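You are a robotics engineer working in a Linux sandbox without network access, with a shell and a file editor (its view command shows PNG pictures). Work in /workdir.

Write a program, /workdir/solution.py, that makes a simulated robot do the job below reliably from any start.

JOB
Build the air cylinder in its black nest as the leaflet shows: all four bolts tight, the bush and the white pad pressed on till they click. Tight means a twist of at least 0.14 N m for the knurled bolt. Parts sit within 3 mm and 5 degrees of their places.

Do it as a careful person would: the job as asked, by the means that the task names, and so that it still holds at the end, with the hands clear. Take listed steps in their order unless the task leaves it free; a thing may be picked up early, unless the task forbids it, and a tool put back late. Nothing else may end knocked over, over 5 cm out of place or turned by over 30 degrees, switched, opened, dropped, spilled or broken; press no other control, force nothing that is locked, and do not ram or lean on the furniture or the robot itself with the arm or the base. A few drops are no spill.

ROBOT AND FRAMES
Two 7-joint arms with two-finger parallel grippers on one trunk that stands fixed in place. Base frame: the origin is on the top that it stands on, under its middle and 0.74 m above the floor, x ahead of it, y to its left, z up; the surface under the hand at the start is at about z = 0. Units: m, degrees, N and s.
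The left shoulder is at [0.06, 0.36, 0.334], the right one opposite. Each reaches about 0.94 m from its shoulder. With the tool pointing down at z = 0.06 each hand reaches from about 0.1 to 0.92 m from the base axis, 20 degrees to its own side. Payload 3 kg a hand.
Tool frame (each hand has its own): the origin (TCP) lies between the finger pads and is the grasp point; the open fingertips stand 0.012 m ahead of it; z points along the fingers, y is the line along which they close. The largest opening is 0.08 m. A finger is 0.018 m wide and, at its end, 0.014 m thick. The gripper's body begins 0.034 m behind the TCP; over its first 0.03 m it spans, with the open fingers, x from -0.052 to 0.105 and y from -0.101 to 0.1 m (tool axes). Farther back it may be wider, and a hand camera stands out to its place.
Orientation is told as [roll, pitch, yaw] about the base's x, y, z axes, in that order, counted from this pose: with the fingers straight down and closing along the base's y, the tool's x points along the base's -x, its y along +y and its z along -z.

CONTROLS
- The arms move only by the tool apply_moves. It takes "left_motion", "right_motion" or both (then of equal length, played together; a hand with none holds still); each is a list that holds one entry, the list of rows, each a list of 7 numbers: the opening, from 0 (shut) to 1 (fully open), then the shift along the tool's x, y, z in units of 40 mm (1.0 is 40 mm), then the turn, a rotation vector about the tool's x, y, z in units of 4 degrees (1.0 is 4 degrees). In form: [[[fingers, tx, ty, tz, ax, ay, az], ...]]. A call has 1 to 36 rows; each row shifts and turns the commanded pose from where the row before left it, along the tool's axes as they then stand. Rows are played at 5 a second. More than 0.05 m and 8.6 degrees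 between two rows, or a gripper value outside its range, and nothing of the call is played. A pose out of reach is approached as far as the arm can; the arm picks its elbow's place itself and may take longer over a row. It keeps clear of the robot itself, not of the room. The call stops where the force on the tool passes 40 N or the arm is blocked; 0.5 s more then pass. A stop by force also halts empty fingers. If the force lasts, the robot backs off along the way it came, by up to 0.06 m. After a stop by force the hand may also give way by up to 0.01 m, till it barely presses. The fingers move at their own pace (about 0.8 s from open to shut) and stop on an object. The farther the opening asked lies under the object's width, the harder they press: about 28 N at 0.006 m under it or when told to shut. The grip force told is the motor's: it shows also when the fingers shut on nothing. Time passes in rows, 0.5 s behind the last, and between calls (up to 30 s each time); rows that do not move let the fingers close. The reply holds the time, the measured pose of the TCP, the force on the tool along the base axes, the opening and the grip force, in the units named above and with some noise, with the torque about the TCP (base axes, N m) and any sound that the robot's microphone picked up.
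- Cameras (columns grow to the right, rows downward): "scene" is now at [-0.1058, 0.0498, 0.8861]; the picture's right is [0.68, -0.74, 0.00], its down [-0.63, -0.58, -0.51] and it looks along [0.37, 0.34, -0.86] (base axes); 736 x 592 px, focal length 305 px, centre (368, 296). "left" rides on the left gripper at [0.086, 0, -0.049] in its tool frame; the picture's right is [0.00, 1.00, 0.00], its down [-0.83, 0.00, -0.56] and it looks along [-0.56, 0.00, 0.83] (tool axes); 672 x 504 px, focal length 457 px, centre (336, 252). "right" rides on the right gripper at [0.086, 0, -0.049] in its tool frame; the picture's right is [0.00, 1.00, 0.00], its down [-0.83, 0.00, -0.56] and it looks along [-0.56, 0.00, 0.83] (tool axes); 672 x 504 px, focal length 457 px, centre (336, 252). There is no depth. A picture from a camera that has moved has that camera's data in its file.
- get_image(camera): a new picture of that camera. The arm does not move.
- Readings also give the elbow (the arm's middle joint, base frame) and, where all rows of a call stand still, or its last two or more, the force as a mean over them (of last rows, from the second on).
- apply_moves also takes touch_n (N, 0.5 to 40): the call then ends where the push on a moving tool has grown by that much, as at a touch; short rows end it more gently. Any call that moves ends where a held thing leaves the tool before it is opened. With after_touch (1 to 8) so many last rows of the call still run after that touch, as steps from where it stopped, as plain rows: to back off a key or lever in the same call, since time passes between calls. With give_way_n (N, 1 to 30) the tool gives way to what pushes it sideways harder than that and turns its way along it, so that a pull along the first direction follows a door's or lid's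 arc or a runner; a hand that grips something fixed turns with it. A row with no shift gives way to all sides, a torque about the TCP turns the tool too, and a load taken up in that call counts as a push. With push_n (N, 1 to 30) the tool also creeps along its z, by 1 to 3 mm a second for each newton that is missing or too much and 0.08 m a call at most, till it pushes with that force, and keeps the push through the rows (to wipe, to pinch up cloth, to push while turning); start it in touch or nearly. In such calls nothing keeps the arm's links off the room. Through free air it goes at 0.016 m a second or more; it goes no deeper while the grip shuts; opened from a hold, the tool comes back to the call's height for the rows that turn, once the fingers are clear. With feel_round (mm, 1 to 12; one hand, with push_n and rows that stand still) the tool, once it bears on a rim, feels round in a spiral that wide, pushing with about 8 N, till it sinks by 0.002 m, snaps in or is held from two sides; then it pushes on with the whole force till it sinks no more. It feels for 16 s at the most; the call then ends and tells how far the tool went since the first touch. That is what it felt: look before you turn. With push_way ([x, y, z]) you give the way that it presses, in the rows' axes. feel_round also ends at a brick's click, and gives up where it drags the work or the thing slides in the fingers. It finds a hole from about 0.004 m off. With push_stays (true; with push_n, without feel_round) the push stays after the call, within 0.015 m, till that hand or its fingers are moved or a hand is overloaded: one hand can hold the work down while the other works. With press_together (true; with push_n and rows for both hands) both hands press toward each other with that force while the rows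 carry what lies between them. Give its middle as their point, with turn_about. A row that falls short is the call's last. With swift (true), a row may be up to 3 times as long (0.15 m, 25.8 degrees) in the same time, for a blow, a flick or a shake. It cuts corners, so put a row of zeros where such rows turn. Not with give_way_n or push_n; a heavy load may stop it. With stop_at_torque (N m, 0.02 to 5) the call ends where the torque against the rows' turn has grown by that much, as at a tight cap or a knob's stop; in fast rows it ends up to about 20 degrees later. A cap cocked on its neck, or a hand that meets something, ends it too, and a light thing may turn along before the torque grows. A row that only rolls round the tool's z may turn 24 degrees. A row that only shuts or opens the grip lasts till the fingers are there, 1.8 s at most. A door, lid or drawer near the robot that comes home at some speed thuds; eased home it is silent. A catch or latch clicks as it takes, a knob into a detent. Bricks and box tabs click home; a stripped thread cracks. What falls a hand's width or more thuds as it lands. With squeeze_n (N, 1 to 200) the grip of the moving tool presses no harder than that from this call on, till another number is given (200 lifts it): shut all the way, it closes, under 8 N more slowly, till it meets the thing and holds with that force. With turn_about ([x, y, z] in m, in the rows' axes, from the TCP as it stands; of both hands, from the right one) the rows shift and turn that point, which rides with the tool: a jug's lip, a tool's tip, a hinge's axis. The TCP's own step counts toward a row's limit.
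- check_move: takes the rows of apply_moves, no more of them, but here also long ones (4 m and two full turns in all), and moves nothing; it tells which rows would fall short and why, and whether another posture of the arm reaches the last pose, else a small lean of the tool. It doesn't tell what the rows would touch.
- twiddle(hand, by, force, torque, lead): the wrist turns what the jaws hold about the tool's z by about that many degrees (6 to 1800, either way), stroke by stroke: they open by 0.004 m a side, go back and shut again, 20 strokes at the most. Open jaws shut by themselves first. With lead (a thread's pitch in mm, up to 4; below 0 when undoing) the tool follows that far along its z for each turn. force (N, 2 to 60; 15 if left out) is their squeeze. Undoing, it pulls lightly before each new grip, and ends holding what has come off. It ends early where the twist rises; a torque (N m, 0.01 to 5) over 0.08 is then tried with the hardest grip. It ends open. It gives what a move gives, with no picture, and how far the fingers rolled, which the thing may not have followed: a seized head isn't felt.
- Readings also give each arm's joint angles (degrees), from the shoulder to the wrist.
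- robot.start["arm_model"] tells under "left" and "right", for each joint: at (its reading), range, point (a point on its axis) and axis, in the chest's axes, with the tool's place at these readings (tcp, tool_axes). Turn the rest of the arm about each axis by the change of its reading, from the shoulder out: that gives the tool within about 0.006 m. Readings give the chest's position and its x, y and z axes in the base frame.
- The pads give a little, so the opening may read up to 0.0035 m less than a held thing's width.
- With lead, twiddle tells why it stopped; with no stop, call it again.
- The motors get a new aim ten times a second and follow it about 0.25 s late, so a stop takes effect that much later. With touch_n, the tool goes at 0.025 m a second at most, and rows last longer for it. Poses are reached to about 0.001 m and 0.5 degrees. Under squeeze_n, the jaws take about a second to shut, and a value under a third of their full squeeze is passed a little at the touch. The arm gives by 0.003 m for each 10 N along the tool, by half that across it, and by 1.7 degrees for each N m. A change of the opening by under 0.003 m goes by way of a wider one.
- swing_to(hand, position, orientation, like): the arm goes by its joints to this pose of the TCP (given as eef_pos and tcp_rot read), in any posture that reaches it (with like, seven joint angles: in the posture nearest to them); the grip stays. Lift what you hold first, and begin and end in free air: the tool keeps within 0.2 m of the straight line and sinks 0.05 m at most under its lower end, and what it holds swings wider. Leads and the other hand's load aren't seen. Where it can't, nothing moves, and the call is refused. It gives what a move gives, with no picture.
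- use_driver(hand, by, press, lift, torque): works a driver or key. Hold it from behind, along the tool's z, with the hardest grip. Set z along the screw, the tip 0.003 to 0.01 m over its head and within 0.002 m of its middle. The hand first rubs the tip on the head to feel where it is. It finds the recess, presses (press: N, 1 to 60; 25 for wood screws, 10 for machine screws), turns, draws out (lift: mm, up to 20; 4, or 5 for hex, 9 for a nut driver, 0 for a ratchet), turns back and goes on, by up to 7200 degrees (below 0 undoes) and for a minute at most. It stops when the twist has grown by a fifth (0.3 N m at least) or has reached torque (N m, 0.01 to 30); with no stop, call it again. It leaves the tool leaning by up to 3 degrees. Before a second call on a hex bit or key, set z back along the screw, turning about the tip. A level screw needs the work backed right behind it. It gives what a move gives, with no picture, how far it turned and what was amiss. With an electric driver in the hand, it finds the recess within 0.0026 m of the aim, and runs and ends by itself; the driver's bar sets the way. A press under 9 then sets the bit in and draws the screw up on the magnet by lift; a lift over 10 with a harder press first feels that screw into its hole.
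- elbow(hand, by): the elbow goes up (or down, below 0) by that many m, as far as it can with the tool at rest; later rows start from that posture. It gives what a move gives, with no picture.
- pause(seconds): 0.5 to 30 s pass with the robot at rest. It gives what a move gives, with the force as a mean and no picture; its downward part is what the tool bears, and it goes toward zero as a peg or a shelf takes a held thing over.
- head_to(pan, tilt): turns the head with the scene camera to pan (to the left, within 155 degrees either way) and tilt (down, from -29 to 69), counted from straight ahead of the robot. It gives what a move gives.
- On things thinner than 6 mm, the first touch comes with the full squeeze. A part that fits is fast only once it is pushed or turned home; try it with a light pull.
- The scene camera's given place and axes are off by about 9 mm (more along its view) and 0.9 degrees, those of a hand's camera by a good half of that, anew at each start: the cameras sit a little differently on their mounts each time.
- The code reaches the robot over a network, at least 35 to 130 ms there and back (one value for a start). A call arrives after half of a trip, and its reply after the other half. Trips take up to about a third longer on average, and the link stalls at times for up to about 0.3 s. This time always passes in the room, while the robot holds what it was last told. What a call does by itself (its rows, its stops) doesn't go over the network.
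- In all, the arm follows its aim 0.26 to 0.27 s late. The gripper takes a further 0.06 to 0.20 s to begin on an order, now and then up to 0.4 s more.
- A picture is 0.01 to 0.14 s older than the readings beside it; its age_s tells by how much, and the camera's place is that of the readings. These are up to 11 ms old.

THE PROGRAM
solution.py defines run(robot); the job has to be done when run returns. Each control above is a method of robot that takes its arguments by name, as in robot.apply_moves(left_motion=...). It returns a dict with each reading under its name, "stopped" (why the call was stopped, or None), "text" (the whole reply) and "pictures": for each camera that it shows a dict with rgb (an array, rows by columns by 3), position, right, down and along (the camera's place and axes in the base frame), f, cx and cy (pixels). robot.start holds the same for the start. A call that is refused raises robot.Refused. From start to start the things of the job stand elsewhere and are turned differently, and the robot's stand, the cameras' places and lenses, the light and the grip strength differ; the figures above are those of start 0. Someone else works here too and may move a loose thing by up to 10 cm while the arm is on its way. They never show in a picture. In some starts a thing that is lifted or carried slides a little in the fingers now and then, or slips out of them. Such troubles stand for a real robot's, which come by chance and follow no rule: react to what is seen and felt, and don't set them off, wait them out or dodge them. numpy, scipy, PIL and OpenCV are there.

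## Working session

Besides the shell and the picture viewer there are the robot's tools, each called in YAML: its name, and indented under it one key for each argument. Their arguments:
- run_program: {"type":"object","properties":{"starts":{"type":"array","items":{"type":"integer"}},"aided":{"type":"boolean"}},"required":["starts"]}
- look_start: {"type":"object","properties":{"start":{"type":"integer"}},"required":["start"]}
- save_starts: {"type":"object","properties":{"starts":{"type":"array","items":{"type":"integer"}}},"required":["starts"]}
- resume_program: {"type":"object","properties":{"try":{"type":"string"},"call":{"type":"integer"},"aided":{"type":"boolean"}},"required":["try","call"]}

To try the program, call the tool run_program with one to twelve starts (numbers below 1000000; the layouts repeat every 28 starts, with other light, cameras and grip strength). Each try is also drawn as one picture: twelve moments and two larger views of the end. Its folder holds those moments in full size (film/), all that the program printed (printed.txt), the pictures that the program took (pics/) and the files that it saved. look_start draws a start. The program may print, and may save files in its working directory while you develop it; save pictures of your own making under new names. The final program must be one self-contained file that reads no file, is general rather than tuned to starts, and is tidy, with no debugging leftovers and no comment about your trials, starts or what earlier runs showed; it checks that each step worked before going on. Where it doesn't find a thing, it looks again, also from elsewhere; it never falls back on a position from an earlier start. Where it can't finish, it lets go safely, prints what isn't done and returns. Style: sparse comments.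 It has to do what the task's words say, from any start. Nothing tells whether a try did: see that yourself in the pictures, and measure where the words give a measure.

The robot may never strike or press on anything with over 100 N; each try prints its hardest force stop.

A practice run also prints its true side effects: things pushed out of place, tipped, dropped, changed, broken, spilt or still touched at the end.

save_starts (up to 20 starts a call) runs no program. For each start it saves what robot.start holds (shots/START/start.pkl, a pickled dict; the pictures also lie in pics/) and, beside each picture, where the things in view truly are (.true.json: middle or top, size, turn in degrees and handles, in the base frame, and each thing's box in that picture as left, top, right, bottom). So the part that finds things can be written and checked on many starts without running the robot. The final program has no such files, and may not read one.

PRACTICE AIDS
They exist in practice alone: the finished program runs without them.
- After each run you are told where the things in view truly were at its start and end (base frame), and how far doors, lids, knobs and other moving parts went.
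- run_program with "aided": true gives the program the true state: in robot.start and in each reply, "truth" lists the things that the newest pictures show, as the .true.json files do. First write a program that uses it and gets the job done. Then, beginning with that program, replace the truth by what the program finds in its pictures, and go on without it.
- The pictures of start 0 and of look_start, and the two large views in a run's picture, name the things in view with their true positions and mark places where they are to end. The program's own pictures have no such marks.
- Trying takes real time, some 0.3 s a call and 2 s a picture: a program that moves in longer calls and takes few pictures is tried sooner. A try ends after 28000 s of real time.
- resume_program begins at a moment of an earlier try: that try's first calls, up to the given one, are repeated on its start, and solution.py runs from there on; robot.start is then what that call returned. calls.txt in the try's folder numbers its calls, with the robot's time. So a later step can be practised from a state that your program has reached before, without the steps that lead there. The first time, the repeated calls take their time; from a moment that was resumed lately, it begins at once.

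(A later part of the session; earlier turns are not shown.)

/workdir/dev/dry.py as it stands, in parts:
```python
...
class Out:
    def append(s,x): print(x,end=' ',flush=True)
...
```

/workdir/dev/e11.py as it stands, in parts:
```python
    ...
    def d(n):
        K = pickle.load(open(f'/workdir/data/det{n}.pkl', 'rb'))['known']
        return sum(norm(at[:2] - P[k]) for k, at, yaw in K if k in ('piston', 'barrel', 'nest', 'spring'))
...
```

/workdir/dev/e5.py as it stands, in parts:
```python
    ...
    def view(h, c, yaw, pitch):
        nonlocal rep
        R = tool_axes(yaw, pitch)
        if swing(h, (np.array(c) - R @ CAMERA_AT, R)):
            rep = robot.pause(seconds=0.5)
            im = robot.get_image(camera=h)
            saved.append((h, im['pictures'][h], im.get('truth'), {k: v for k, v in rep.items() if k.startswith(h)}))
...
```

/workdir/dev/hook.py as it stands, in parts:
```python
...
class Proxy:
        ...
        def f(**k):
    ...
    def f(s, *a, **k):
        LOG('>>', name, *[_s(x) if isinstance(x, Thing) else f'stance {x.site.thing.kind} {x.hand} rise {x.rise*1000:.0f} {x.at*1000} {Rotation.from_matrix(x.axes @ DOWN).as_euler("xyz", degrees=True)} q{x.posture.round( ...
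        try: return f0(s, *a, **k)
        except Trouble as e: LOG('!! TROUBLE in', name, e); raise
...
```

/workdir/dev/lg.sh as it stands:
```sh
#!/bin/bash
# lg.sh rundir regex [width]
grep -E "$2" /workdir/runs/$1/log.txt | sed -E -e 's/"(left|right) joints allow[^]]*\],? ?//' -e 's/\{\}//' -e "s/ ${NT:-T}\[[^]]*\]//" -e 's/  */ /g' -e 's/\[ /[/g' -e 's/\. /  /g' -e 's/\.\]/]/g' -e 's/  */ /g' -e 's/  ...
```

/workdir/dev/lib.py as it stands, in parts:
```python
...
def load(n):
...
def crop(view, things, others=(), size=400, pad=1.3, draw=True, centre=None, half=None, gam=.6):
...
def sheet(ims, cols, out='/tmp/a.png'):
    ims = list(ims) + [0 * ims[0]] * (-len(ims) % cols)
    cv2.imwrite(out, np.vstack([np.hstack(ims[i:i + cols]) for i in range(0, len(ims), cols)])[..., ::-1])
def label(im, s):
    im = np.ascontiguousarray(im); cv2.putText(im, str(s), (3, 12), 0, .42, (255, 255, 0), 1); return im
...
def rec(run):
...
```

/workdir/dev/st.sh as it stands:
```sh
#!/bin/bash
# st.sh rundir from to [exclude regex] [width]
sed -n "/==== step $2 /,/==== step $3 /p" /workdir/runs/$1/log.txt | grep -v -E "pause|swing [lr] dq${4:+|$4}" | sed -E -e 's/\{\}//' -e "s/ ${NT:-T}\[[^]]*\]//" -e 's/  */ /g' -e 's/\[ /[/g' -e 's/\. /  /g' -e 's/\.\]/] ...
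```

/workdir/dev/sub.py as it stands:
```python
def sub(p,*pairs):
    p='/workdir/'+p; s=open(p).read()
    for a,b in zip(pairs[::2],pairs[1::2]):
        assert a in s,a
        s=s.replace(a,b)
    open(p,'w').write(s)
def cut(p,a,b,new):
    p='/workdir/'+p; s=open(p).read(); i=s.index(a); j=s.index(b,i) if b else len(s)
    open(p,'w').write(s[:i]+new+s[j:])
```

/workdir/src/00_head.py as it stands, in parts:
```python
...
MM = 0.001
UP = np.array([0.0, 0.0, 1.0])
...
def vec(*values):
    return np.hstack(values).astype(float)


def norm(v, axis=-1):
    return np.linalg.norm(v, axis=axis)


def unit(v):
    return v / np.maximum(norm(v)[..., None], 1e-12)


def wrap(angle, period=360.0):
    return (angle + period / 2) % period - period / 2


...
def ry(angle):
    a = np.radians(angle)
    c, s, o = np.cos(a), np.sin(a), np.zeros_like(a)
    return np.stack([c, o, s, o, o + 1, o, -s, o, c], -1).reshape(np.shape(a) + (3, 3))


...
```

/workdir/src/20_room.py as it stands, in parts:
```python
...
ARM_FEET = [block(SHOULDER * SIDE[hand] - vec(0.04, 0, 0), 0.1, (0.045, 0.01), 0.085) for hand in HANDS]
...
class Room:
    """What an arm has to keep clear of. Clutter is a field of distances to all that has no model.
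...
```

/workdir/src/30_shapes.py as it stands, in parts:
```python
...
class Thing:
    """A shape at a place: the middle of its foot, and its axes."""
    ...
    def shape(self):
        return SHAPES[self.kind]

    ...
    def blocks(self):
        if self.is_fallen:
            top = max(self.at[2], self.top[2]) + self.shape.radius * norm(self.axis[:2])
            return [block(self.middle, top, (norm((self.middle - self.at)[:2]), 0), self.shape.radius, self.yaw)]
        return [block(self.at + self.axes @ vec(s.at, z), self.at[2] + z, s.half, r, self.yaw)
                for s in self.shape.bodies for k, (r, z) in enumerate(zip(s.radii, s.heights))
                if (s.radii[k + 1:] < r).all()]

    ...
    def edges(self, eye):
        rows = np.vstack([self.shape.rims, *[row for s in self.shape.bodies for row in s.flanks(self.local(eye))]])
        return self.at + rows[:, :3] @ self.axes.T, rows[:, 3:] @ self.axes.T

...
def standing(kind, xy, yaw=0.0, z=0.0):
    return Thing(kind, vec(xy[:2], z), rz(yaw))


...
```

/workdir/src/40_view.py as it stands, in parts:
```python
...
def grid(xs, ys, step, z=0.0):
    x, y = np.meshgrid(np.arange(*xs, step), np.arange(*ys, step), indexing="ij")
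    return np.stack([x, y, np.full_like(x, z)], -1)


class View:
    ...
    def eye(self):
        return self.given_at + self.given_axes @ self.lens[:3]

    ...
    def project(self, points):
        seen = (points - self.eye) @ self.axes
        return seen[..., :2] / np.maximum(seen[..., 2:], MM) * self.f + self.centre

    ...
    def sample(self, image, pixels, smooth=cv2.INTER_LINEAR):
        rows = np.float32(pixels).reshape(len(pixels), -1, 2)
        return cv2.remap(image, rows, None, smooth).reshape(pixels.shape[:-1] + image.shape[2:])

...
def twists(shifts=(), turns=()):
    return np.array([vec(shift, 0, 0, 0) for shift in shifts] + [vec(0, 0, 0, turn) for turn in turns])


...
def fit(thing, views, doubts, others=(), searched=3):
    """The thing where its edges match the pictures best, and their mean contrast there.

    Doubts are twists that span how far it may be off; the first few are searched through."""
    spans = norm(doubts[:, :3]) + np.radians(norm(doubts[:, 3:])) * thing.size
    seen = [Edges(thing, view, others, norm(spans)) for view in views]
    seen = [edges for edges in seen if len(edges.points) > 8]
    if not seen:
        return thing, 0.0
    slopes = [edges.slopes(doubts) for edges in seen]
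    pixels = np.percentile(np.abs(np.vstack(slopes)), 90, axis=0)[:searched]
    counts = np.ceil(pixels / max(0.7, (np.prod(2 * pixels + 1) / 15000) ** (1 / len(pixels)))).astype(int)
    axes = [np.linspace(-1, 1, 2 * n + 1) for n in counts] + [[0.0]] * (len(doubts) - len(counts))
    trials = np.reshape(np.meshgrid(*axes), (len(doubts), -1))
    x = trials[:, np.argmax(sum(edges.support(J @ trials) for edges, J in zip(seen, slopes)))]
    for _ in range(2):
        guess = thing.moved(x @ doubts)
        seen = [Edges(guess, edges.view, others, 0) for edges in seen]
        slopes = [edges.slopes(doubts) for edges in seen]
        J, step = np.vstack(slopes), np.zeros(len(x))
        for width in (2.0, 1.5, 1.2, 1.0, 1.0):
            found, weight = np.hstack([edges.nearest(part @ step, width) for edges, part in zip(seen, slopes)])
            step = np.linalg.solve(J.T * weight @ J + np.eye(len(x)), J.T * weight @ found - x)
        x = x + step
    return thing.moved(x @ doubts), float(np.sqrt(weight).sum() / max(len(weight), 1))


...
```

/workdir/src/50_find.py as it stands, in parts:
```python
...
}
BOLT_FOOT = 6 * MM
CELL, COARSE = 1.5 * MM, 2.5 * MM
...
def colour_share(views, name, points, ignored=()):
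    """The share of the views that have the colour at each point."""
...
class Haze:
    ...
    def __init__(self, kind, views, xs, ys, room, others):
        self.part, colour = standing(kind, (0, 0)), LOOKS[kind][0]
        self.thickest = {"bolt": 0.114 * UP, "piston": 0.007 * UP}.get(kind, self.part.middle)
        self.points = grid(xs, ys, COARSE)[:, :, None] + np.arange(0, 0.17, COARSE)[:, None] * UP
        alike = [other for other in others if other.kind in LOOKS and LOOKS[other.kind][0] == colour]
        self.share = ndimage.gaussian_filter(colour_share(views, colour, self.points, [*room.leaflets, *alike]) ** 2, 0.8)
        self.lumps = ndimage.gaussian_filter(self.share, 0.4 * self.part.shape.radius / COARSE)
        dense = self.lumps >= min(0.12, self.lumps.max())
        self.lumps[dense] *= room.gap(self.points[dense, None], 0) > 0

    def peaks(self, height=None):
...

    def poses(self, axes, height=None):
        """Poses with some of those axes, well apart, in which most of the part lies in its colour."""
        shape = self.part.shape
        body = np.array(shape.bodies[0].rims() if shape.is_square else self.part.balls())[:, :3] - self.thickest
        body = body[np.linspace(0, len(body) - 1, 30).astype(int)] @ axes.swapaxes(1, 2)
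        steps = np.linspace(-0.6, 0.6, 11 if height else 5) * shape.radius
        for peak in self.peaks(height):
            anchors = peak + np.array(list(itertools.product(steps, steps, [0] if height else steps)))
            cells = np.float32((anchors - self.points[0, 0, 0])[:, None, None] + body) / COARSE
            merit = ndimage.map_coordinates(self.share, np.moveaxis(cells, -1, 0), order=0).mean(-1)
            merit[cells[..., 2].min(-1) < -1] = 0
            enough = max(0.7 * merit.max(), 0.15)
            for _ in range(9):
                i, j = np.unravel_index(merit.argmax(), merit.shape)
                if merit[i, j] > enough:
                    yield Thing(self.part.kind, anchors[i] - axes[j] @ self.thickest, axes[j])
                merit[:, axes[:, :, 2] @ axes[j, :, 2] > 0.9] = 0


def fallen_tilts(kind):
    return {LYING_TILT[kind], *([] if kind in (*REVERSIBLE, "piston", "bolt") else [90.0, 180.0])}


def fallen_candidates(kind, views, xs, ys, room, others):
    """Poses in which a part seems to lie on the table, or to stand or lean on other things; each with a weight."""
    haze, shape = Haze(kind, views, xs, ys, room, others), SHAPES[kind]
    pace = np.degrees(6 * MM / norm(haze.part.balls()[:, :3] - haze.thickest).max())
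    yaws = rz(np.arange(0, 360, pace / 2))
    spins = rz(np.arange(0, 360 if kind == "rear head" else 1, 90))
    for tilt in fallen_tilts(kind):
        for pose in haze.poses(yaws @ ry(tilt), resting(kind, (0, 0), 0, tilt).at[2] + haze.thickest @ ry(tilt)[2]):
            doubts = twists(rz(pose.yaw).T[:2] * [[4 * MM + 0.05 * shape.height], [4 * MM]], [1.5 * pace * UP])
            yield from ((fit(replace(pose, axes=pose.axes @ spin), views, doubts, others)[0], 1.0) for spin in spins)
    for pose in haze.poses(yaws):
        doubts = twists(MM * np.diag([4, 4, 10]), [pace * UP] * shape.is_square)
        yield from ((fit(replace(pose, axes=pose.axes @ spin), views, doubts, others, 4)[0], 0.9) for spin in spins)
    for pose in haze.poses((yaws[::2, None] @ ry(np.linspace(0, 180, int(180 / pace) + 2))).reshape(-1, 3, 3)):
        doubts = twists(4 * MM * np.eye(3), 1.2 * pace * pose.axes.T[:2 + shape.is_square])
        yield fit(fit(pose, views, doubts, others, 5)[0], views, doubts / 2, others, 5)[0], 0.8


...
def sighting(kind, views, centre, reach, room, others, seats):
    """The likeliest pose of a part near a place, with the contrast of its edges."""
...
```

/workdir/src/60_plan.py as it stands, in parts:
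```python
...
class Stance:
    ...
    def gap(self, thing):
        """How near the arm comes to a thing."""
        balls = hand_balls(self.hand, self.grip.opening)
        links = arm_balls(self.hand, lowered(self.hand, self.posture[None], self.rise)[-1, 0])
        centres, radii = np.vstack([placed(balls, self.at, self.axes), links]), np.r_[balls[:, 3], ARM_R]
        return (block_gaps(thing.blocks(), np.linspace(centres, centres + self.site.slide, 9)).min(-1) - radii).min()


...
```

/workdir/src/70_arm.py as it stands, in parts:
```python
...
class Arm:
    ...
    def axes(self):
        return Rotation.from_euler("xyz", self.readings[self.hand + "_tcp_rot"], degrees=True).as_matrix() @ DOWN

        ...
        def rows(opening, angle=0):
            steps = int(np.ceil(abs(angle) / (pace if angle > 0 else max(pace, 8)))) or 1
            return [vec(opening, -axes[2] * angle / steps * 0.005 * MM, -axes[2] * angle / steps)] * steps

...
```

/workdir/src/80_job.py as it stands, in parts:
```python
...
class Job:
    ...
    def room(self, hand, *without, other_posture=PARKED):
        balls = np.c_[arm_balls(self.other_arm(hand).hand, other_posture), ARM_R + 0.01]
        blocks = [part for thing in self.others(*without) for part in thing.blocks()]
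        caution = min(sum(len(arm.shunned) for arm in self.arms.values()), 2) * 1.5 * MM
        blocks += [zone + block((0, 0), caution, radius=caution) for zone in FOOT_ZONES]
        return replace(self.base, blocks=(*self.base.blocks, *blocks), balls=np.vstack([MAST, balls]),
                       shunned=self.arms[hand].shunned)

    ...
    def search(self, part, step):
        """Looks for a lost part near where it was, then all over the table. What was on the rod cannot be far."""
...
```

```bash
cd /workdir && cat > /tmp/e.py <<'E'
exec(open('/workdir/dev/sub.py').read())
sub('src/50_find.py',
'''        self.share = ndimage.gaussian_filter(colour_share(views, colour, self.points, [*room.leaflets, *alike]) ** 2, 0.8)
''','''        slabs = [colour_share(views, colour, slab, [*room.leaflets, *alike]) for slab in np.array_split(self.points, 8)]
        self.share = ndimage.gaussian_filter(np.concatenate(slabs) ** 2, 0.8)
''',
'''        self.points = grid(xs, ys, COARSE)[:, :, None] + np.arange(0, 0.17, COARSE)[:, None] * UP
''','''        self.points = np.float32(grid(xs, ys, COARSE))[:, :, None] + np.float32(np.outer(np.arange(0, 0.17, COARSE), UP))
''',
'''        self.lumps[dense] *= room.gap(self.points[dense, None], 0) > 0
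''','''        self.lumps[dense] *= np.hstack([room.gap(some, 0) > 0 for some in batches(self.points[dense, None], 5000)])
''',
'''            cells = np.float32((anchors - self.points[0, 0, 0])[:, None, None] + body) / COARSE
            merit = ndimage.map_coordinates(self.share, np.moveaxis(cells, -1, 0), order=0).mean(-1)
            merit[cells[..., 2].min(-1) < -1] = 0
''','''            merit = np.array([self.mean_share(anchor + body) for anchor in anchors])
''',
'''    def poses(self, axes, height=None):''','''    def mean_share(self, points):
        cells = np.moveaxis(points - self.points[0, 0, 0], -1, 0) / COARSE
        return ndimage.map_coordinates(self.share, cells, order=0).mean(-1) * (cells[2].min(-1) >= -1)

    def poses(self, axes, height=None):''',
'np.array_split(self.points, 8)','batches(self.points, 24)')
sub('src/00_head.py','''def wrap(''','''def batches(rows, size):
    return [rows[k:k + size] for k in range(0, len(rows), size)]


def wrap(''')
E
python /tmp/e.py
for r in 192 178 182 184 175; do echo "== $r"; dev/lg.sh 027_start$r "TEST DROP|>> search|TROUBLE|SEARCHED" 200 | tail -4; tail -2 runs/027_start$r/log.txt | cut -c1-100; done
```

```text
== 192
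!! TROUBLE in put the bolt has left the fingers
>> search bolt [456.2 221.3 126.2] yaw 59.7 lean [-0.1 -0.1] bolt 3
  567 796s swing r dq 1 -> [485.8 170.8 236.6] [ -0.4   7.  119.5] F[ 0.4  0.2 -0.3] T[-1. -3.  0.] 
  568 798s swing r dq 2 -> [456.2 154.  236.5] [ 0.   8.2 89.9] F[-0.3  0.   0.9] T[ 3.  1. -3.] w79
== 178
!! TROUBLE in take the bolt has left the fingers
>> search bolt [409.8 131.9 62.3] yaw -67.4 lean [-0.1 -0] cushion ring
  141 205s swing l dq 0 -> [381.9 181.5 235.7] [ -0.1   6.9 -59.8] F[-1.1  0.   0.3] T[0. 3. 1.] w79
  142 206s swing l dq 0 -> [409.7 198.5 235.8] [  0.    8.2 -90. ] F[0.4 0.6 0. ] T[1. 2. 1.] w79.6 
== 182
>> search magnet ring [193.7 343.9 0] yaw -0.0 magnet ring
>> SEARCHED magnet ring [173.3 336.3 0] yaw -0.0 tilt 0 middle [173.3 336.3 4.6] from [193.7 343.9 4.6] TRUE [173 336 5] z[0.0, 0.009] yaw 93.0 tilt 0 [511, 515, 520]
!! TROUBLE in rake the bolt has left the fingers
>> search bolt [479.3 299.3 211.1] yaw 149.6 lean [-10.6 -3.4] magnet ring
  669 981s swing l dq 1 -> [200.9  -4.7 235.9] [  0.    7.  -90.3] F[ 0.6 -0.3 -0.9] T[-1. -1. -2.] 
  670 982s swing l dq 0 -> [233.8  -4.2 235.5] [  -0.1    7.9 -120. ] F[ 1.4 -0.4  0.3] T[-1.  1.  1
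== 184
>> search magnet ring [200.2 484.1 0] yaw -0.0 magnet ring
>> SEARCHED magnet ring [199.9 483.9 0] yaw -0.0 tilt 0 middle [199.9 483.9 4.6] from [200.2 484.1 4.6] TRUE [200 484 5] z[0.0, 0.009] yaw 168.0 tilt 0 [380, 385]
TEST DROP mid bolt [355.9 191.7 154.9] yaw 15.1 lean [-0.1 0.1]
>> search bolt [355.9 191.7 154.9] yaw 15.1 lean [-0.1 0.1] bolt 4
  697 929s swing r dq 3 -> [391.5 146.9 235.8] [-0.1  6.6 60.1] F[-0.2 -0.5 -0.9] T[1. 0. 4.] w79.5 
  698 930s swing r dq 2 -> [361.9 162.8 235.7] [ 0.  8. 30.] F[-0.6 -0.5  0.7] T[0. 1. 1.] w79.5 q[ 
== 175
>> search bush [425.3 528.5 7.2] yaw -113.2 lean [-21.3 -49.8] bush
>> SEARCHED bush [475.6 442.2 7.2] yaw -113.6 lean [-21.7 -49.6] tilt 71 middle [471.6 433.1 10.6] from [421.4 519.3 10.6] TRUE [471 433 10] z[-0.007, 0.028] yaw -153.0 tilt 71 [700, 703, 707]
!! TROUBLE in put the bolt 1 does not go in
>> search bolt [357.2 487.8 24] yaw 22.8 lean [-2.1 -2.9] bolt 1
  932 1516s swing r dq 1 -> [340.6   7.6 391.6] [-4.8  1.4 64.7] F[-0.2  0.1 -0.2] T[-2. -1.  0.] w7
  933 1517s swing r dq 0 -> [199.5  68.6 235.8] [-0.1  8.1 89.8] F[-0.2  0.4 -0.5] T[ 3. -1.  0.] w7
```

```bash
cd /workdir && cat > dev/srch2.py <<'E'
# last search of a killed run
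exec(open('/workdir/dev/lib.py').read())
import re, tracemalloc, resource
ims=[]
for run in sys.argv[1:]:
    V,F,L=rec(run); log=open(f'/workdir/runs/{run}/log.txt').read()
    k=int(re.findall(r'==== step (\d+)',log)[-1]); d=pickle.load(open(f'/workdir/runs/{run}/state{k}.pkl','rb')); b=d['base']
    views=[V[i] for i in V.ids[-3:]]; others=[t for t in F[-1]['others']]
    c=np.mean([v.eye+v.axes[:,2]*(-v.eye[2]/v.axes[2,2]) for v in views],0)
    room=Room(b[0],b[1],tuple(Thing(*l) for l in b[2]),blocks=[x for o in others for x in o.blocks()]+ARM_FEET,clutter=np.float32(b[3]))
    tr={tuple(t['centre']):t for v in views for t in v.truth or [] if t['name'].endswith('bolt') and not any(o.kind=='bolt' and norm(o.middle-t['centre'])<.012 for o in others)}
    tracemalloc.start(); t0=time.time(); f,con=sighting('bolt',views,c,.23,room,others,[]); 
    print(run,c*1000,f and (f.middle*1000,f.tilt,f.yaw),round(con,2),[(vec(t['centre'])*1000,t['tilt'],t['yaw']) for t in tr.values()],'peak MB',tracemalloc.get_traced_memory()[1]>>20,'rss',resource.getrusage(0).ru_maxrss>>10,round(time.time()-t0),flush=True); tracemalloc.stop()
    if f: ims+=[label(crop(v,[f],others,330,1.4),f'{run[9:]} {v.id}') for v in views]
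sheet(ims,3)
E
OMP_NUM_THREADS=1 python dev/srch2.py 027_start{192,178,182,184,175}
```

```text
027_start192 [456.59 212.67   0.  ] (array([435.04, 286.37,   6.26]), np.float64(86.8), np.float64(108.19632240775374)) 0.37 [(array([435., 287.,   6.]), 87, 173.0)] peak MB 310 rss 485 11
027_start178 [408.49 135.29   0.  ] (array([409.78, 132.45,  66.62]), np.float64(0.0), np.float64(88.94267603688803)) 0.37 [(array([409., 131.,  67.]), 2, 81.0)] peak MB 222 rss 485 5
027_start182 [197.11 -62.17   0.  ] (array([243.5 , -92.51,   6.26]), np.float64(86.8), np.float64(-91.42617012268919)) 0.18 [(array([407., 289.,  24.]), 69, 30.0)] peak MB 315 rss 526 19
027_start184 [422.47 195.48   0.  ] (array([326.99, 275.75,  72.64]), np.float64(134.626), np.float64(117.37543041580062)) 0.19 [(array([349., 210.,  58.]), 18, 72.0)] peak MB 161 rss 526 6
027_start175 [200.15 136.76   0.  ] (array([235.83, 131.08,  80.26]), np.float64(166.318), np.float64(-68.3256404512292)) 0.17 [(array([355., 485.,  79.]), 4, -173.0)] peak MB 348 rss 615 23
```

```bash
cd /workdir && cat > /tmp/e.py <<'E'
exec(open('/workdir/dev/sub.py').read())
sub('src/40_view.py',
'''    trials = np.reshape(np.meshgrid(*axes), (len(doubts), -1))
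    x = trials[:, np.argmax(sum(edges.support(J @ trials) for edges, J in zip(seen, slopes)))]
''','''    trials = np.reshape(np.meshgrid(*axes), (len(doubts), -1)).T
    support = [sum(edges.support(J @ some.T) for edges, J in zip(seen, slopes)) for some in batches(trials, 1000)]
    x = trials[np.hstack(support).argmax()]
''')
E
python /tmp/e.py; OMP_NUM_THREADS=1 python dev/srch2.py 027_start{192,184}; python - <<'E'
exec(open('/workdir/dev/lib.py').read())
ims=[]
for run,c,sel in (('027_start184',(.349,.21,.058),slice(-3,None)),('027_start182',(.407,.289,.024),None),('027_start175',(.355,.485,.079),None)):
    V,F,L=rec(run)
    import re
    log=open(f'/workdir/runs/{run}/log.txt').read(); n=int(re.search(r'\n  (\d+) ',log[log.rindex('>> search'):]).group(1)); ids=[i for i in V.ids if i>=n]; print(run,ids)
    ims+=[label(crop(V[i],[standing('bolt',c)],[],400,1.7,draw=False,centre=vec(c)),f'{run} {i}') for i in ids[:3]]
sheet(ims,3)
E
```

```text
027_start192 [456.59 212.67   0.  ] (array([435.04, 286.37,   6.26]), np.float64(86.8), np.float64(108.19632240775374)) 0.37 [(array([435., 287.,   6.]), 87, 173.0)] peak MB 92 rss 255 9
027_start184 [422.47 195.48   0.  ] (array([326.99, 275.75,  72.64]), np.float64(134.626), np.float64(117.37543041580062)) 0.19 [(array([349., 210.,  58.]), 18, 72.0)] peak MB 92 rss 293 6
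027_start184 [678, 682, 686, 691, 696, 700]
027_start182 [548, 552, 556, 560, 564, 568, 572, 577, 581, 587, 592, 596, 601, 605, 621, 626, 631, 635, 641, 646, 651, 655, 659, 664, 668, 672]
027_start175 [809, 813, 818, 822, 825, 829, 834, 838, 843, 850, 855, 858, 862, 867, 871, 874, 879, 884, 889, 892, 901, 909, 912, 916, 919, 925, 935]
```

View /tmp/a.png

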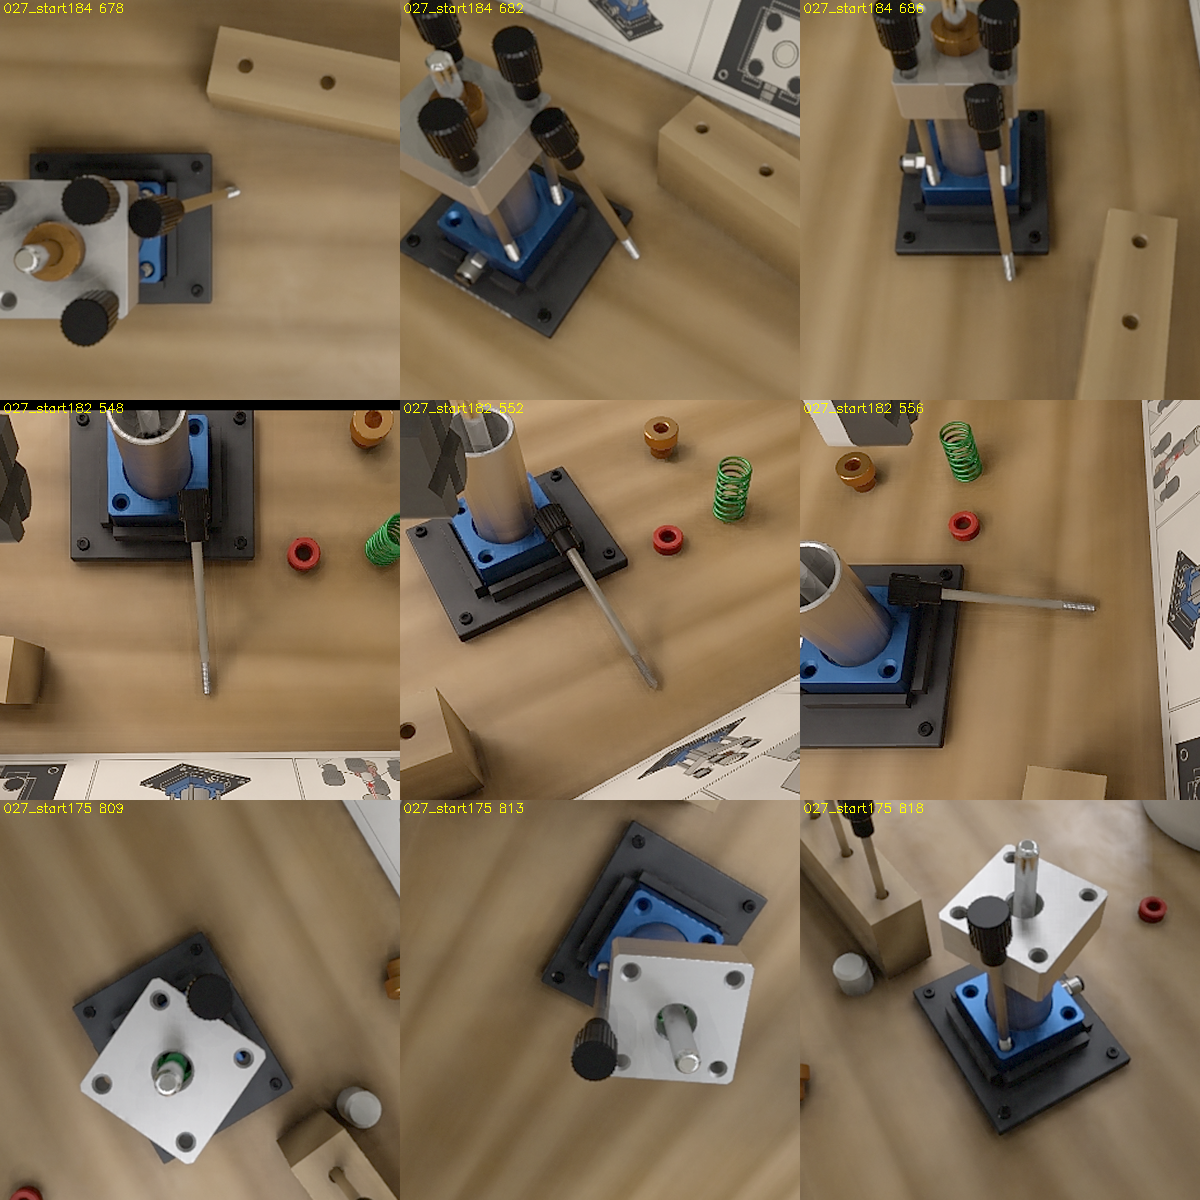

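```bash
cd /workdir && python - <<'E'
exec(open('/workdir/dev/lib.py').read())
V,F,L=rec('027_start175'); last=None
for i in V.ids:
    for t in V.raw[i][6] or []:
        if t['name']=='front head' and t['centre'][2]>.09:
            s=(t['centre'],t['yaw'],t['tilt'])
            if s!=last: print(i,s)
            last=s
E
dev/lg.sh 027_start175 "TEST DROP|==== step [6-9]" 200; dev/st.sh 027_start175 8 9 "err" 190 | head -40
```

```text
385 ([0.331, 0.464, 0.19], 180.0, 0)
389 ([0.33, 0.465, 0.163], 180.0, 0)
398 ([0.33, 0.465, 0.101], 180.0, 0)
502 ([0.33, 0.465, 0.101], -164.0, 0)
551 ([0.33, 0.465, 0.101], -163.0, 0)
737 ([0.33, 0.465, 0.101], -162.0, 0)
788 ([0.328, 0.464, 0.102], -161.0, 2)
792 ([0.328, 0.465, 0.101], -159.0, 2)
796 ([0.326, 0.464, 0.102], -158.0, 3)
800 ([0.325, 0.463, 0.102], -156.0, 4)
809 ([0.33, 0.465, 0.101], -155.0, 0)
==== step 6 front head after call 350 real 739 cpu 62
==== step 7 bush after call 398 real 835 cpu 65
TEST DROP work bush [336.4 452.2 189.4] yaw 80.0 lean [-0 -0.2]
==== step 8 bolt after call 729 real 1809 cpu 302
==== step 8 bolt after call 729 real 1809 cpu 302
>> take stance bolt left rise 70 [387.5 231 127.7] [0 18 -60] q[26 -13 0 153 -12 56 -26] cost 1.0 held [-17.3 0 58.2]
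fit locate [737] bolt [386.6 232.1 6] yaw -0.0 moved [-0.2 -0.2 0] c 0.45 TRUE [386 233 67] z[0.006, 0.128] yaw 96.0 tilt 1
 738 apply l o30 d[-0.1 -0.3 0] -> [386.5 230.9 197.9] [0.2 17.8 -60.1] F[0.4 0.6 -0.8] w30.2 
 739 apply l touch_n: 4.0 o30 d[-13.6 0 41.8] -> [387.1 231.2 154.2] [0.2 17.9 -60.2] F[0.1 0.4 0.9] w30.2 
fit locate [741] bolt [386.8 232 6] yaw -0.0 moved [0.3 0 0] c 0.42 TRUE [386 233 67] z[0.006, 0.128] yaw 96.0 tilt 1
 742 apply l o30 d[-0.2 0.2 -0.1] -> [387.1 231.2 154.3] [0.2 17.8 -60.1] F[0 0.5 -0.5] w30.2 
 743 apply l touch_n: 4.0 o30 d[-8 0 24.7] -> [388.2 231.7 128.1] [0.2 17.9 -60.1] F[0.7 -0.3 0.1] w30.2 
 744 apply l o0 -> [388.1 231.7 128.1] [0.2 17.8 -60.1] F[0.4 0 0.5] w16.9 
 745 apply l o0 d[21.6 0 -66.6] -> [387.5 230.9 197.9] [0.2 17.8 -60.1] F[-0.2 0.2 -0.1] w16.9 
fit fit_held [747] bolt [384.5 231.7 76] yaw -59.6 lean [1.3 0.2] moved [-3.1 0.2 0.1] c 0.45 TRUE [386 232 137] z[0.075, 0.198] yaw 96.0 tilt 1
fit fit_held [747] bolt [384.5 231.7 76.4] yaw -59.6 lean [1.2 0.3] moved [-3.2 0.2 0.5] c 0.45 TRUE [386 232 137] z[0.075, 0.198] yaw 96.0 tilt 1
fit fit_held [747] bolt [391.3 221.8 78.2] yaw -59.8 lean [-3 6.5] moved [3.6 -9.7 2.3] c 0.30 TRUE [386 232 137] z[0.075, 0.198] yaw 96.0 tilt 1
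>> put bolt 1 stance bolt left rise 155 [353.1 487.6 145.7] [0 18 22.6] q[-27 -27 3 148 1 77 -2] cost 0.9 held [-17.3 0 58.2]
fit fit_held [756] bolt [351.8 484.2 178.9] yaw 23.2 lean [0.2 1.3] moved [-0.2 0.4 0.2] c 0.47 TRUE [352 485 240] z[0.178, 0.301] yaw 179.0 tilt 2
fit fit_held [756] bolt [351.8 484.1 179.2] yaw 23.2 lean [0.1 1.3] moved [-0.3 0.3 0.5] c 0.47 TRUE [352 485 240] z[0.178, 0.301] yaw 179.0 tilt 2
fit fit_held [756] bolt [351.8 484.1 179.3] yaw 23.2 lean [0.1 1.3] moved [-0.3 0.3 0.5] c 0.47 TRUE [352 485 240] z[0.178, 0.301] yaw 179.0 tilt 2
fit locate [756] front head [329.9 465.2 90] yaw 3.3 moved [-0.3 -0.3 0] c 0.20 TRUE [330 465 101] z[0.09, 0.112] yaw -162.0 tilt 0
 757 apply l o0 d[0.2 -0.1 0.1] -> [353.2 486.8 300] [1.4 17.1 23.1] F[-1 0.3 -0.3] w16.9 
 758 apply l touch_n: 5.0 o0 d[-17.5 -1.2 56.2] -> [352.7 487.9 241.7] [1.3 17.2 23.1] F[-0.5 0.3 -0.6] w16.9 
fit fit_held [760] bolt [351.8 487.8 120] yaw 23.3 lean [-0.3 -0.1] moved [0.1 0 0] c 0.42 TRUE [351 487 181] z[0.12, 0.242] yaw 179.0 tilt 0
fit fit_held [760] bolt [351.8 487.8 120.2] yaw 23.3 lean [-0.3 -0.1] moved [0.1 0 0.2] c 0.42 TRUE [351 487 181] z[0.12, 0.242] yaw 179.0 tilt 0
fit fit_held [760] bolt [351.7 487.8 120.1] yaw 23.3 lean [-0.3 -0.1] moved [0 0 0.2] c 0.42 TRUE [351 487 181] z[0.12, 0.242] yaw 179.0 tilt 0
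fit locate [760] front head [330 465.2 90] yaw 3.2 moved [-0.1 -0.3 0] c 0.17 TRUE [330 465 101] z[0.09, 0.112] yaw -162.0 tilt 0
 761 apply l o0 d[-0.1 -0.1 0] -> [352.7 487.8 241.7] [1.3 17.2 23.1] F[0.3 0.2 -0.6] w16.9 
 762 apply l touch_n: 5.0 o0 d[-1.2 -0.1 3.9] -> [352.6 487.8 238.2] [1.3 17.1 23.1] F[-0.4 0 0.2] w16.9 
>> find_hole 
 763 apply l touch_n: 2.5 o0 d[-3 -0.2 9.5] -> [353.3 488 234.1] [1.3 17.1 23.1] F[0 -0.1 0.8] w16.9 TOUCH 
 764 apply l o0 d[1.1 0.1 -3.6] -> [353.6 487.1 238] [1.3 17.2 23.1] F[-0.3 -0.8 -0.4] w16.9 
 765 apply l o0 d[-2 -1.6 -0.7] -> [355.7 487.2 237.8] [1.3 17.2 23.1] F[0 -0.3 -0.1] w16.9 
 766 apply l touch_n: 2.5 o0 d[-3 -0.2 9.5] -> [356 487.4 233.8] [1.3 17.2 23.1] F[-0.5 0.4 0.8] w16.9 TOUCH 
 767 apply l o0 d[1.2 0.1 -3.9] -> [355.9 487.3 237.8] [1.3 17.1 23.1] F[-0.1 1 -0.2] w16.9 
 768 apply l o0 d[2.3 -1.7 0.7] -> [354.5 484.9 237.2] [1.3 17.1 23.1] F[-0.6 0 -0.3] w16.9 
 769 apply l touch_n: 2.5 o0 d[-3 -0.2 9.5] -> [354.5 484.7 234.1] [1.4 17.1 23.1] F[-0.8 0.2 1.6] w16.9 TOUCH 
 770 apply l o0 d[1.1 0.1 -3.6] -> [353.9 484.7 237.9] [1.3 17.1 23.1] F[0.5 -0.5 -0.3] w16.9 
 771 apply l o0 d[2.4 1.3 0.8] -> [351.4 484.7 237.5] [1.3 17.1 23.1] F[-0.1 0.8 -0.2] w16.9 
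 772 apply l touch_n: 2.5 o0 d[-3 -0.2 9.5] -> [351.6 484.8 234.3] [1.3 17.1 23.1] F[-0.6 -0.1 1.3] w16.9 TOUCH 
 773 apply l o0 d[1.1 0.1 -3.4] -> [351.5 484.7 237.6] [1.3 17.2 23.1] F[-0.6 0.2 -1.1] w16.9 
 774 apply l o0 d[0.2 2.8 0.1] -> [349.6 487.1 237.5] [1.3 17.1 23.1] F[0.6 -0.7 -1.9] w16.9 
 775 apply l touch_n: 2.5 o0 d[-3 -0.2 9.5] -> [350.2 487.5 234.3] [1.3 17.1 23.1] F[-0.4 -0.2 0.6] w16.9 TOUCH 
```

```bash
cd /workdir && python - <<'E'
exec(open('/workdir/dev/lib.py').read())
print(cv2.__version__)
ims=[]
for run,ids in (('027_start184',[678,682,686]),('027_start182',[548,552,556])):
    V,F,L=rec(run)
    for i in ids:
        v=V[i]; im=v.rgb.copy(); n=0
        for ch in range(3):
            g=np.uint8(v.tones[...,ch]*15)
            l=cv2.createLineSegmentDetector().detect(g)[0].reshape(-1,2,2); l=l[norm(l[:,0]-l[:,1])>25]; n+=len(l)
            for a,b in l: cv2.line(im,tuple(np.int32(a)),tuple(np.int32(b)),[(255,0,0),(0,255,0),(0,0,255)][ch],1)
        ims.append(label(im,n))
sheet(ims,3)
E
```

```text
4.12.0
```

View /tmp/a.png

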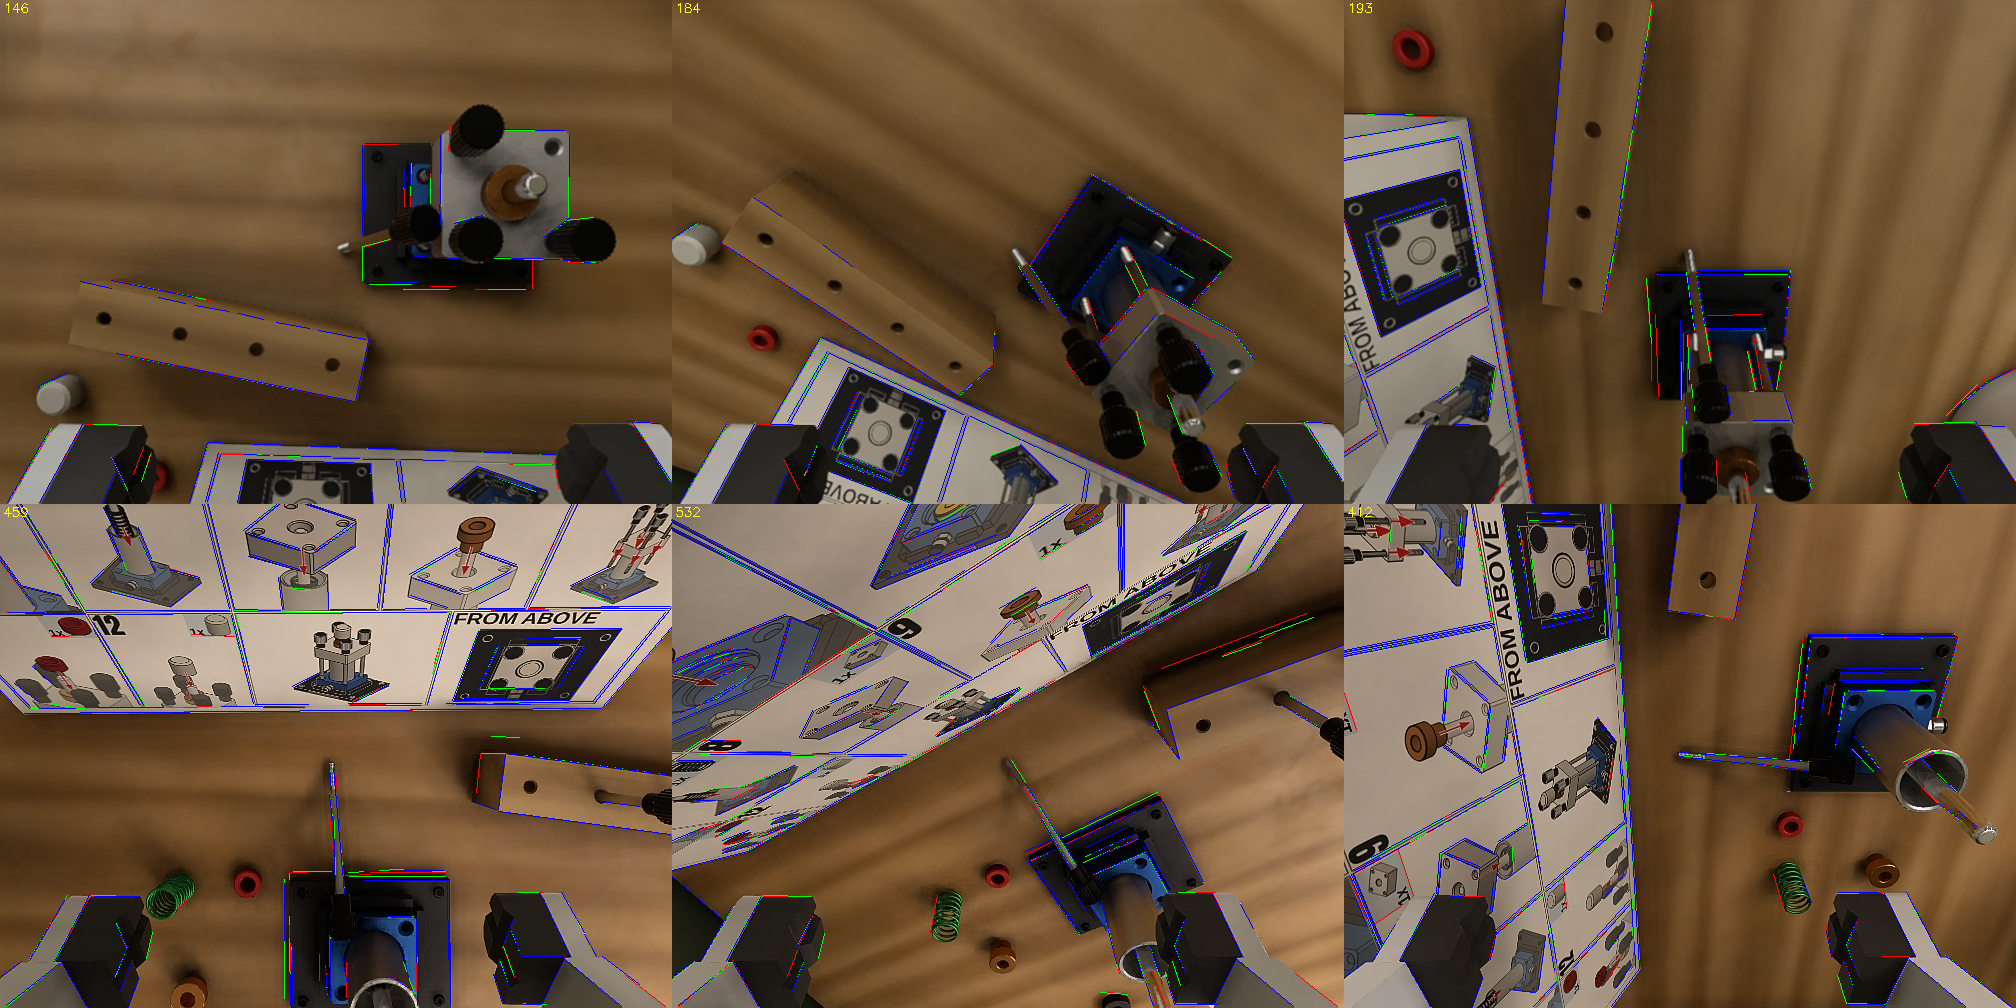

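```bash
cd /workdir && cat > /tmp/e.py <<'E'
exec(open('/workdir/dev/sub.py').read())
sub('src/50_find.py',
'''def fallen_tilts(kind):''','''def stripe(view, heads, axes):
    """How much a view shows, where each bolt's shaft would be, an even stripe that differs from both its sides."""
    points = heads[:, None] - np.linspace(0.025, 0.1, 7)[:, None] * axes[:, None]
    aside = 5.5 * MM * unit(np.cross(axes, heads - view.eye))[:, None]
    left, middle, right = (view.sample(view.tones, view.project(points + side * aside)) for side in (-1, 0, 1))
    across, along = np.minimum(norm(middle - left), norm(middle - right)), norm(np.diff(middle, axis=1))
    return (across / (across + 1)).mean(1) - (along / (along + 2)).mean(1)


def leaning_bolts(views, xs, ys, room):
    """Poses, well apart, with one end low, the head where it is dark and the shaft along a stripe."""
    points = (grid(xs, ys, 5 * MM)[:, :, None] + np.outer(np.arange(0.009, 0.14, 5 * MM), UP)).reshape(-1, 1, 3)
    points = np.vstack([some[colour_share(views, "dark", some, room.leaflets) > 0.6] for some in batches(points, 30000)])
    directions = unit(np.random.default_rng().normal(size=(12000, 3)))
    found = [np.zeros((0, 7))]
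    for head in np.random.default_rng().permutation(points[room.gap(points[:, None], 0) > 5 * MM])[:1500]:
        tips = head[2] - BOLT_HEAD * directions[:, 2]
        axes = directions[(tips > -MM) & (tips < (0.1 if head[2] < 0.02 else 0.014))]
        merit = sum(stripe(view, head[None], axes) for view in views) if len(axes) else np.zeros(0)
        found.append(np.c_[merit, head - BOLT_HEAD * axes, axes][np.argsort(-merit)[:5]])
    merit, feet, axes = np.split(np.vstack(found), (1, 4), 1)
    for _ in range(8 * bool(len(merit))):
        shafts = feet[:, None] + np.linspace(0, BOLT_HEAD, 8)[:, None] * axes[:, None]
        best = np.argmax(merit[:, 0] - 9 * (room.gap(shafts, 0) < -MM))
        merit[norm(shafts - shafts[best]).max(1) < 0.012] = -9
        yield Thing("bolt", feet[best], Rotation.align_vectors(axes[best], UP)[0].as_matrix())


def fallen_tilts(kind):''',
'''    for pose in haze.poses((yaws[::2, None] @ ry(np.linspace(0, 180, int(180 / pace) + 2))).reshape(-1, 3, 3)):
        doubts = twists(4 * MM * np.eye(3), 1.2 * pace * pose.axes.T[:2 + shape.is_square])
''','''    leans = (yaws[::2, None] @ ry(np.linspace(0, 180, int(180 / pace) + 2))).reshape(-1, 3, 3)
    for pose in leaning_bolts(views, xs, ys, room) if kind == "bolt" else haze.poses(leans):
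        shifts = pose.axes.T * [[4 * MM], [4 * MM], [4 * MM + 0.05 * shape.height]]
        doubts = twists(shifts, 1.2 * pace * pose.axes.T[:2 + shape.is_square])
''','BOLT_FOOT = 6 * MM','BOLT_FOOT, BOLT_HEAD = 6 * MM, 0.114','{"bolt": 0.114 * UP','{"bolt": BOLT_HEAD * UP')
sub('dev/srch2.py',"views=[V[i] for i in V.ids[-3:]]","n=int(re.search(r'\\n  (\\d+) ',log[log.rindex('>> search'):]).group(1)); views=[V[i] for i in V.ids if i>=n][:3]",
"    tracemalloc.start();","    for p in leaning_bolts(views,*(c[:2,None]+(-.23,.23)),room): print('   ',p.middle*1000,round(p.tilt),end='')\n    tracemalloc.start();")
E
python /tmp/e.py; OMP_NUM_THREADS=1 python dev/srch2.py 027_start{192,178,182,184,175}
```

```text
    [442.58 282.25  10.77] 87    [444.14 272.67  19.89] 91    [433.02 287.37   6.  ] 87    [442.57 278.89  15.8 ] 76    [436.74 283.1   25.04] 102    [441.74 268.1   30.04] 102    [441.04 282.27  21.28] 82    [341.7  244.68  55.38] 23027_start192 [456.59 212.67   0.  ] (array([435.04, 286.37,   6.26]), np.float64(86.8), np.float64(108.19632240775374)) 0.37 [(array([435., 287.,   6.]), 87, 173.0)] peak MB 190 rss 354 20
    [311.04 237.79  67.11] 28    [376.71 262.39  14.14] 90    [318.24 244.45  70.03] 22    [307.09 231.8   63.42] 31    [380.65 267.65  11.07] 81    [317.66 252.    65.97] 25    [369.82 241.81  72.4 ] 13    [377.01 267.99  18.55] 84027_start178 [408.49 135.29   0.  ] (array([409.78, 132.45,  66.62]), np.float64(0.0), np.float64(88.94267603688803)) 0.37 [(array([409., 131.,  67.]), 2, 81.0)] peak MB 186 rss 362 18
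    [405.5  289.24  24.52] 74    [407.33 288.08  26.73] 65    [415.24 291.14  18.94] 73    [398.64 247.22  55.42] 35    [324.01 211.2   39.89] 50    [397.13 270.34  66.17] 26    [391.55 236.73  57.96] 16    [394.58 248.88  45.64] 44027_start182 [464.54 292.64   0.  ] (array([405.77, 289.75,  22.61]), np.float64(67.124), np.float64(-175.10966350927634)) 0.38 [(array([407., 289.,  24.]), 69, 30.0)] peak MB 189 rss 492 19
    [347.33 208.89  62.26] 13    [345.71 213.57  72.77] 15    [347.24 210.69  69.6 ] 21    [376.62 251.96  37.94] 54    [348.81 208.21  55.37] 23    [302.64 200.3   68.43] 17    [331.15 339.13  55.28] 133    [380.37 254.22  42.17] 60027_start184 [357.29 189.23   0.  ] (array([348.42, 209.9 ,  58.4 ]), np.float64(18.08), np.float64(106.93794274580144)) 0.42 [(array([349., 210.,  58.]), 18, 72.0)] peak MB 186 rss 492 18
    [381.52 476.37  18.78] 79    [381.32 450.84  33.86] 55    [387.77 481.23  21.52] 82    [381.22 449.86  48.94] 41    [379.51 455.47  23.62] 67    [387.33 480.02  15.35] 75    [375.47 497.45  66.64] 27    [376.63 462.34  14.29] 79027_start175 [354.6 484.4   0. ] (array([374.57, 467.  ,   6.26]), np.float64(86.8), np.float64(89.67201000828439)) 0.15 [(array([355., 485.,  79.]), 4, -173.0)] peak MB 187 rss 548 20
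```

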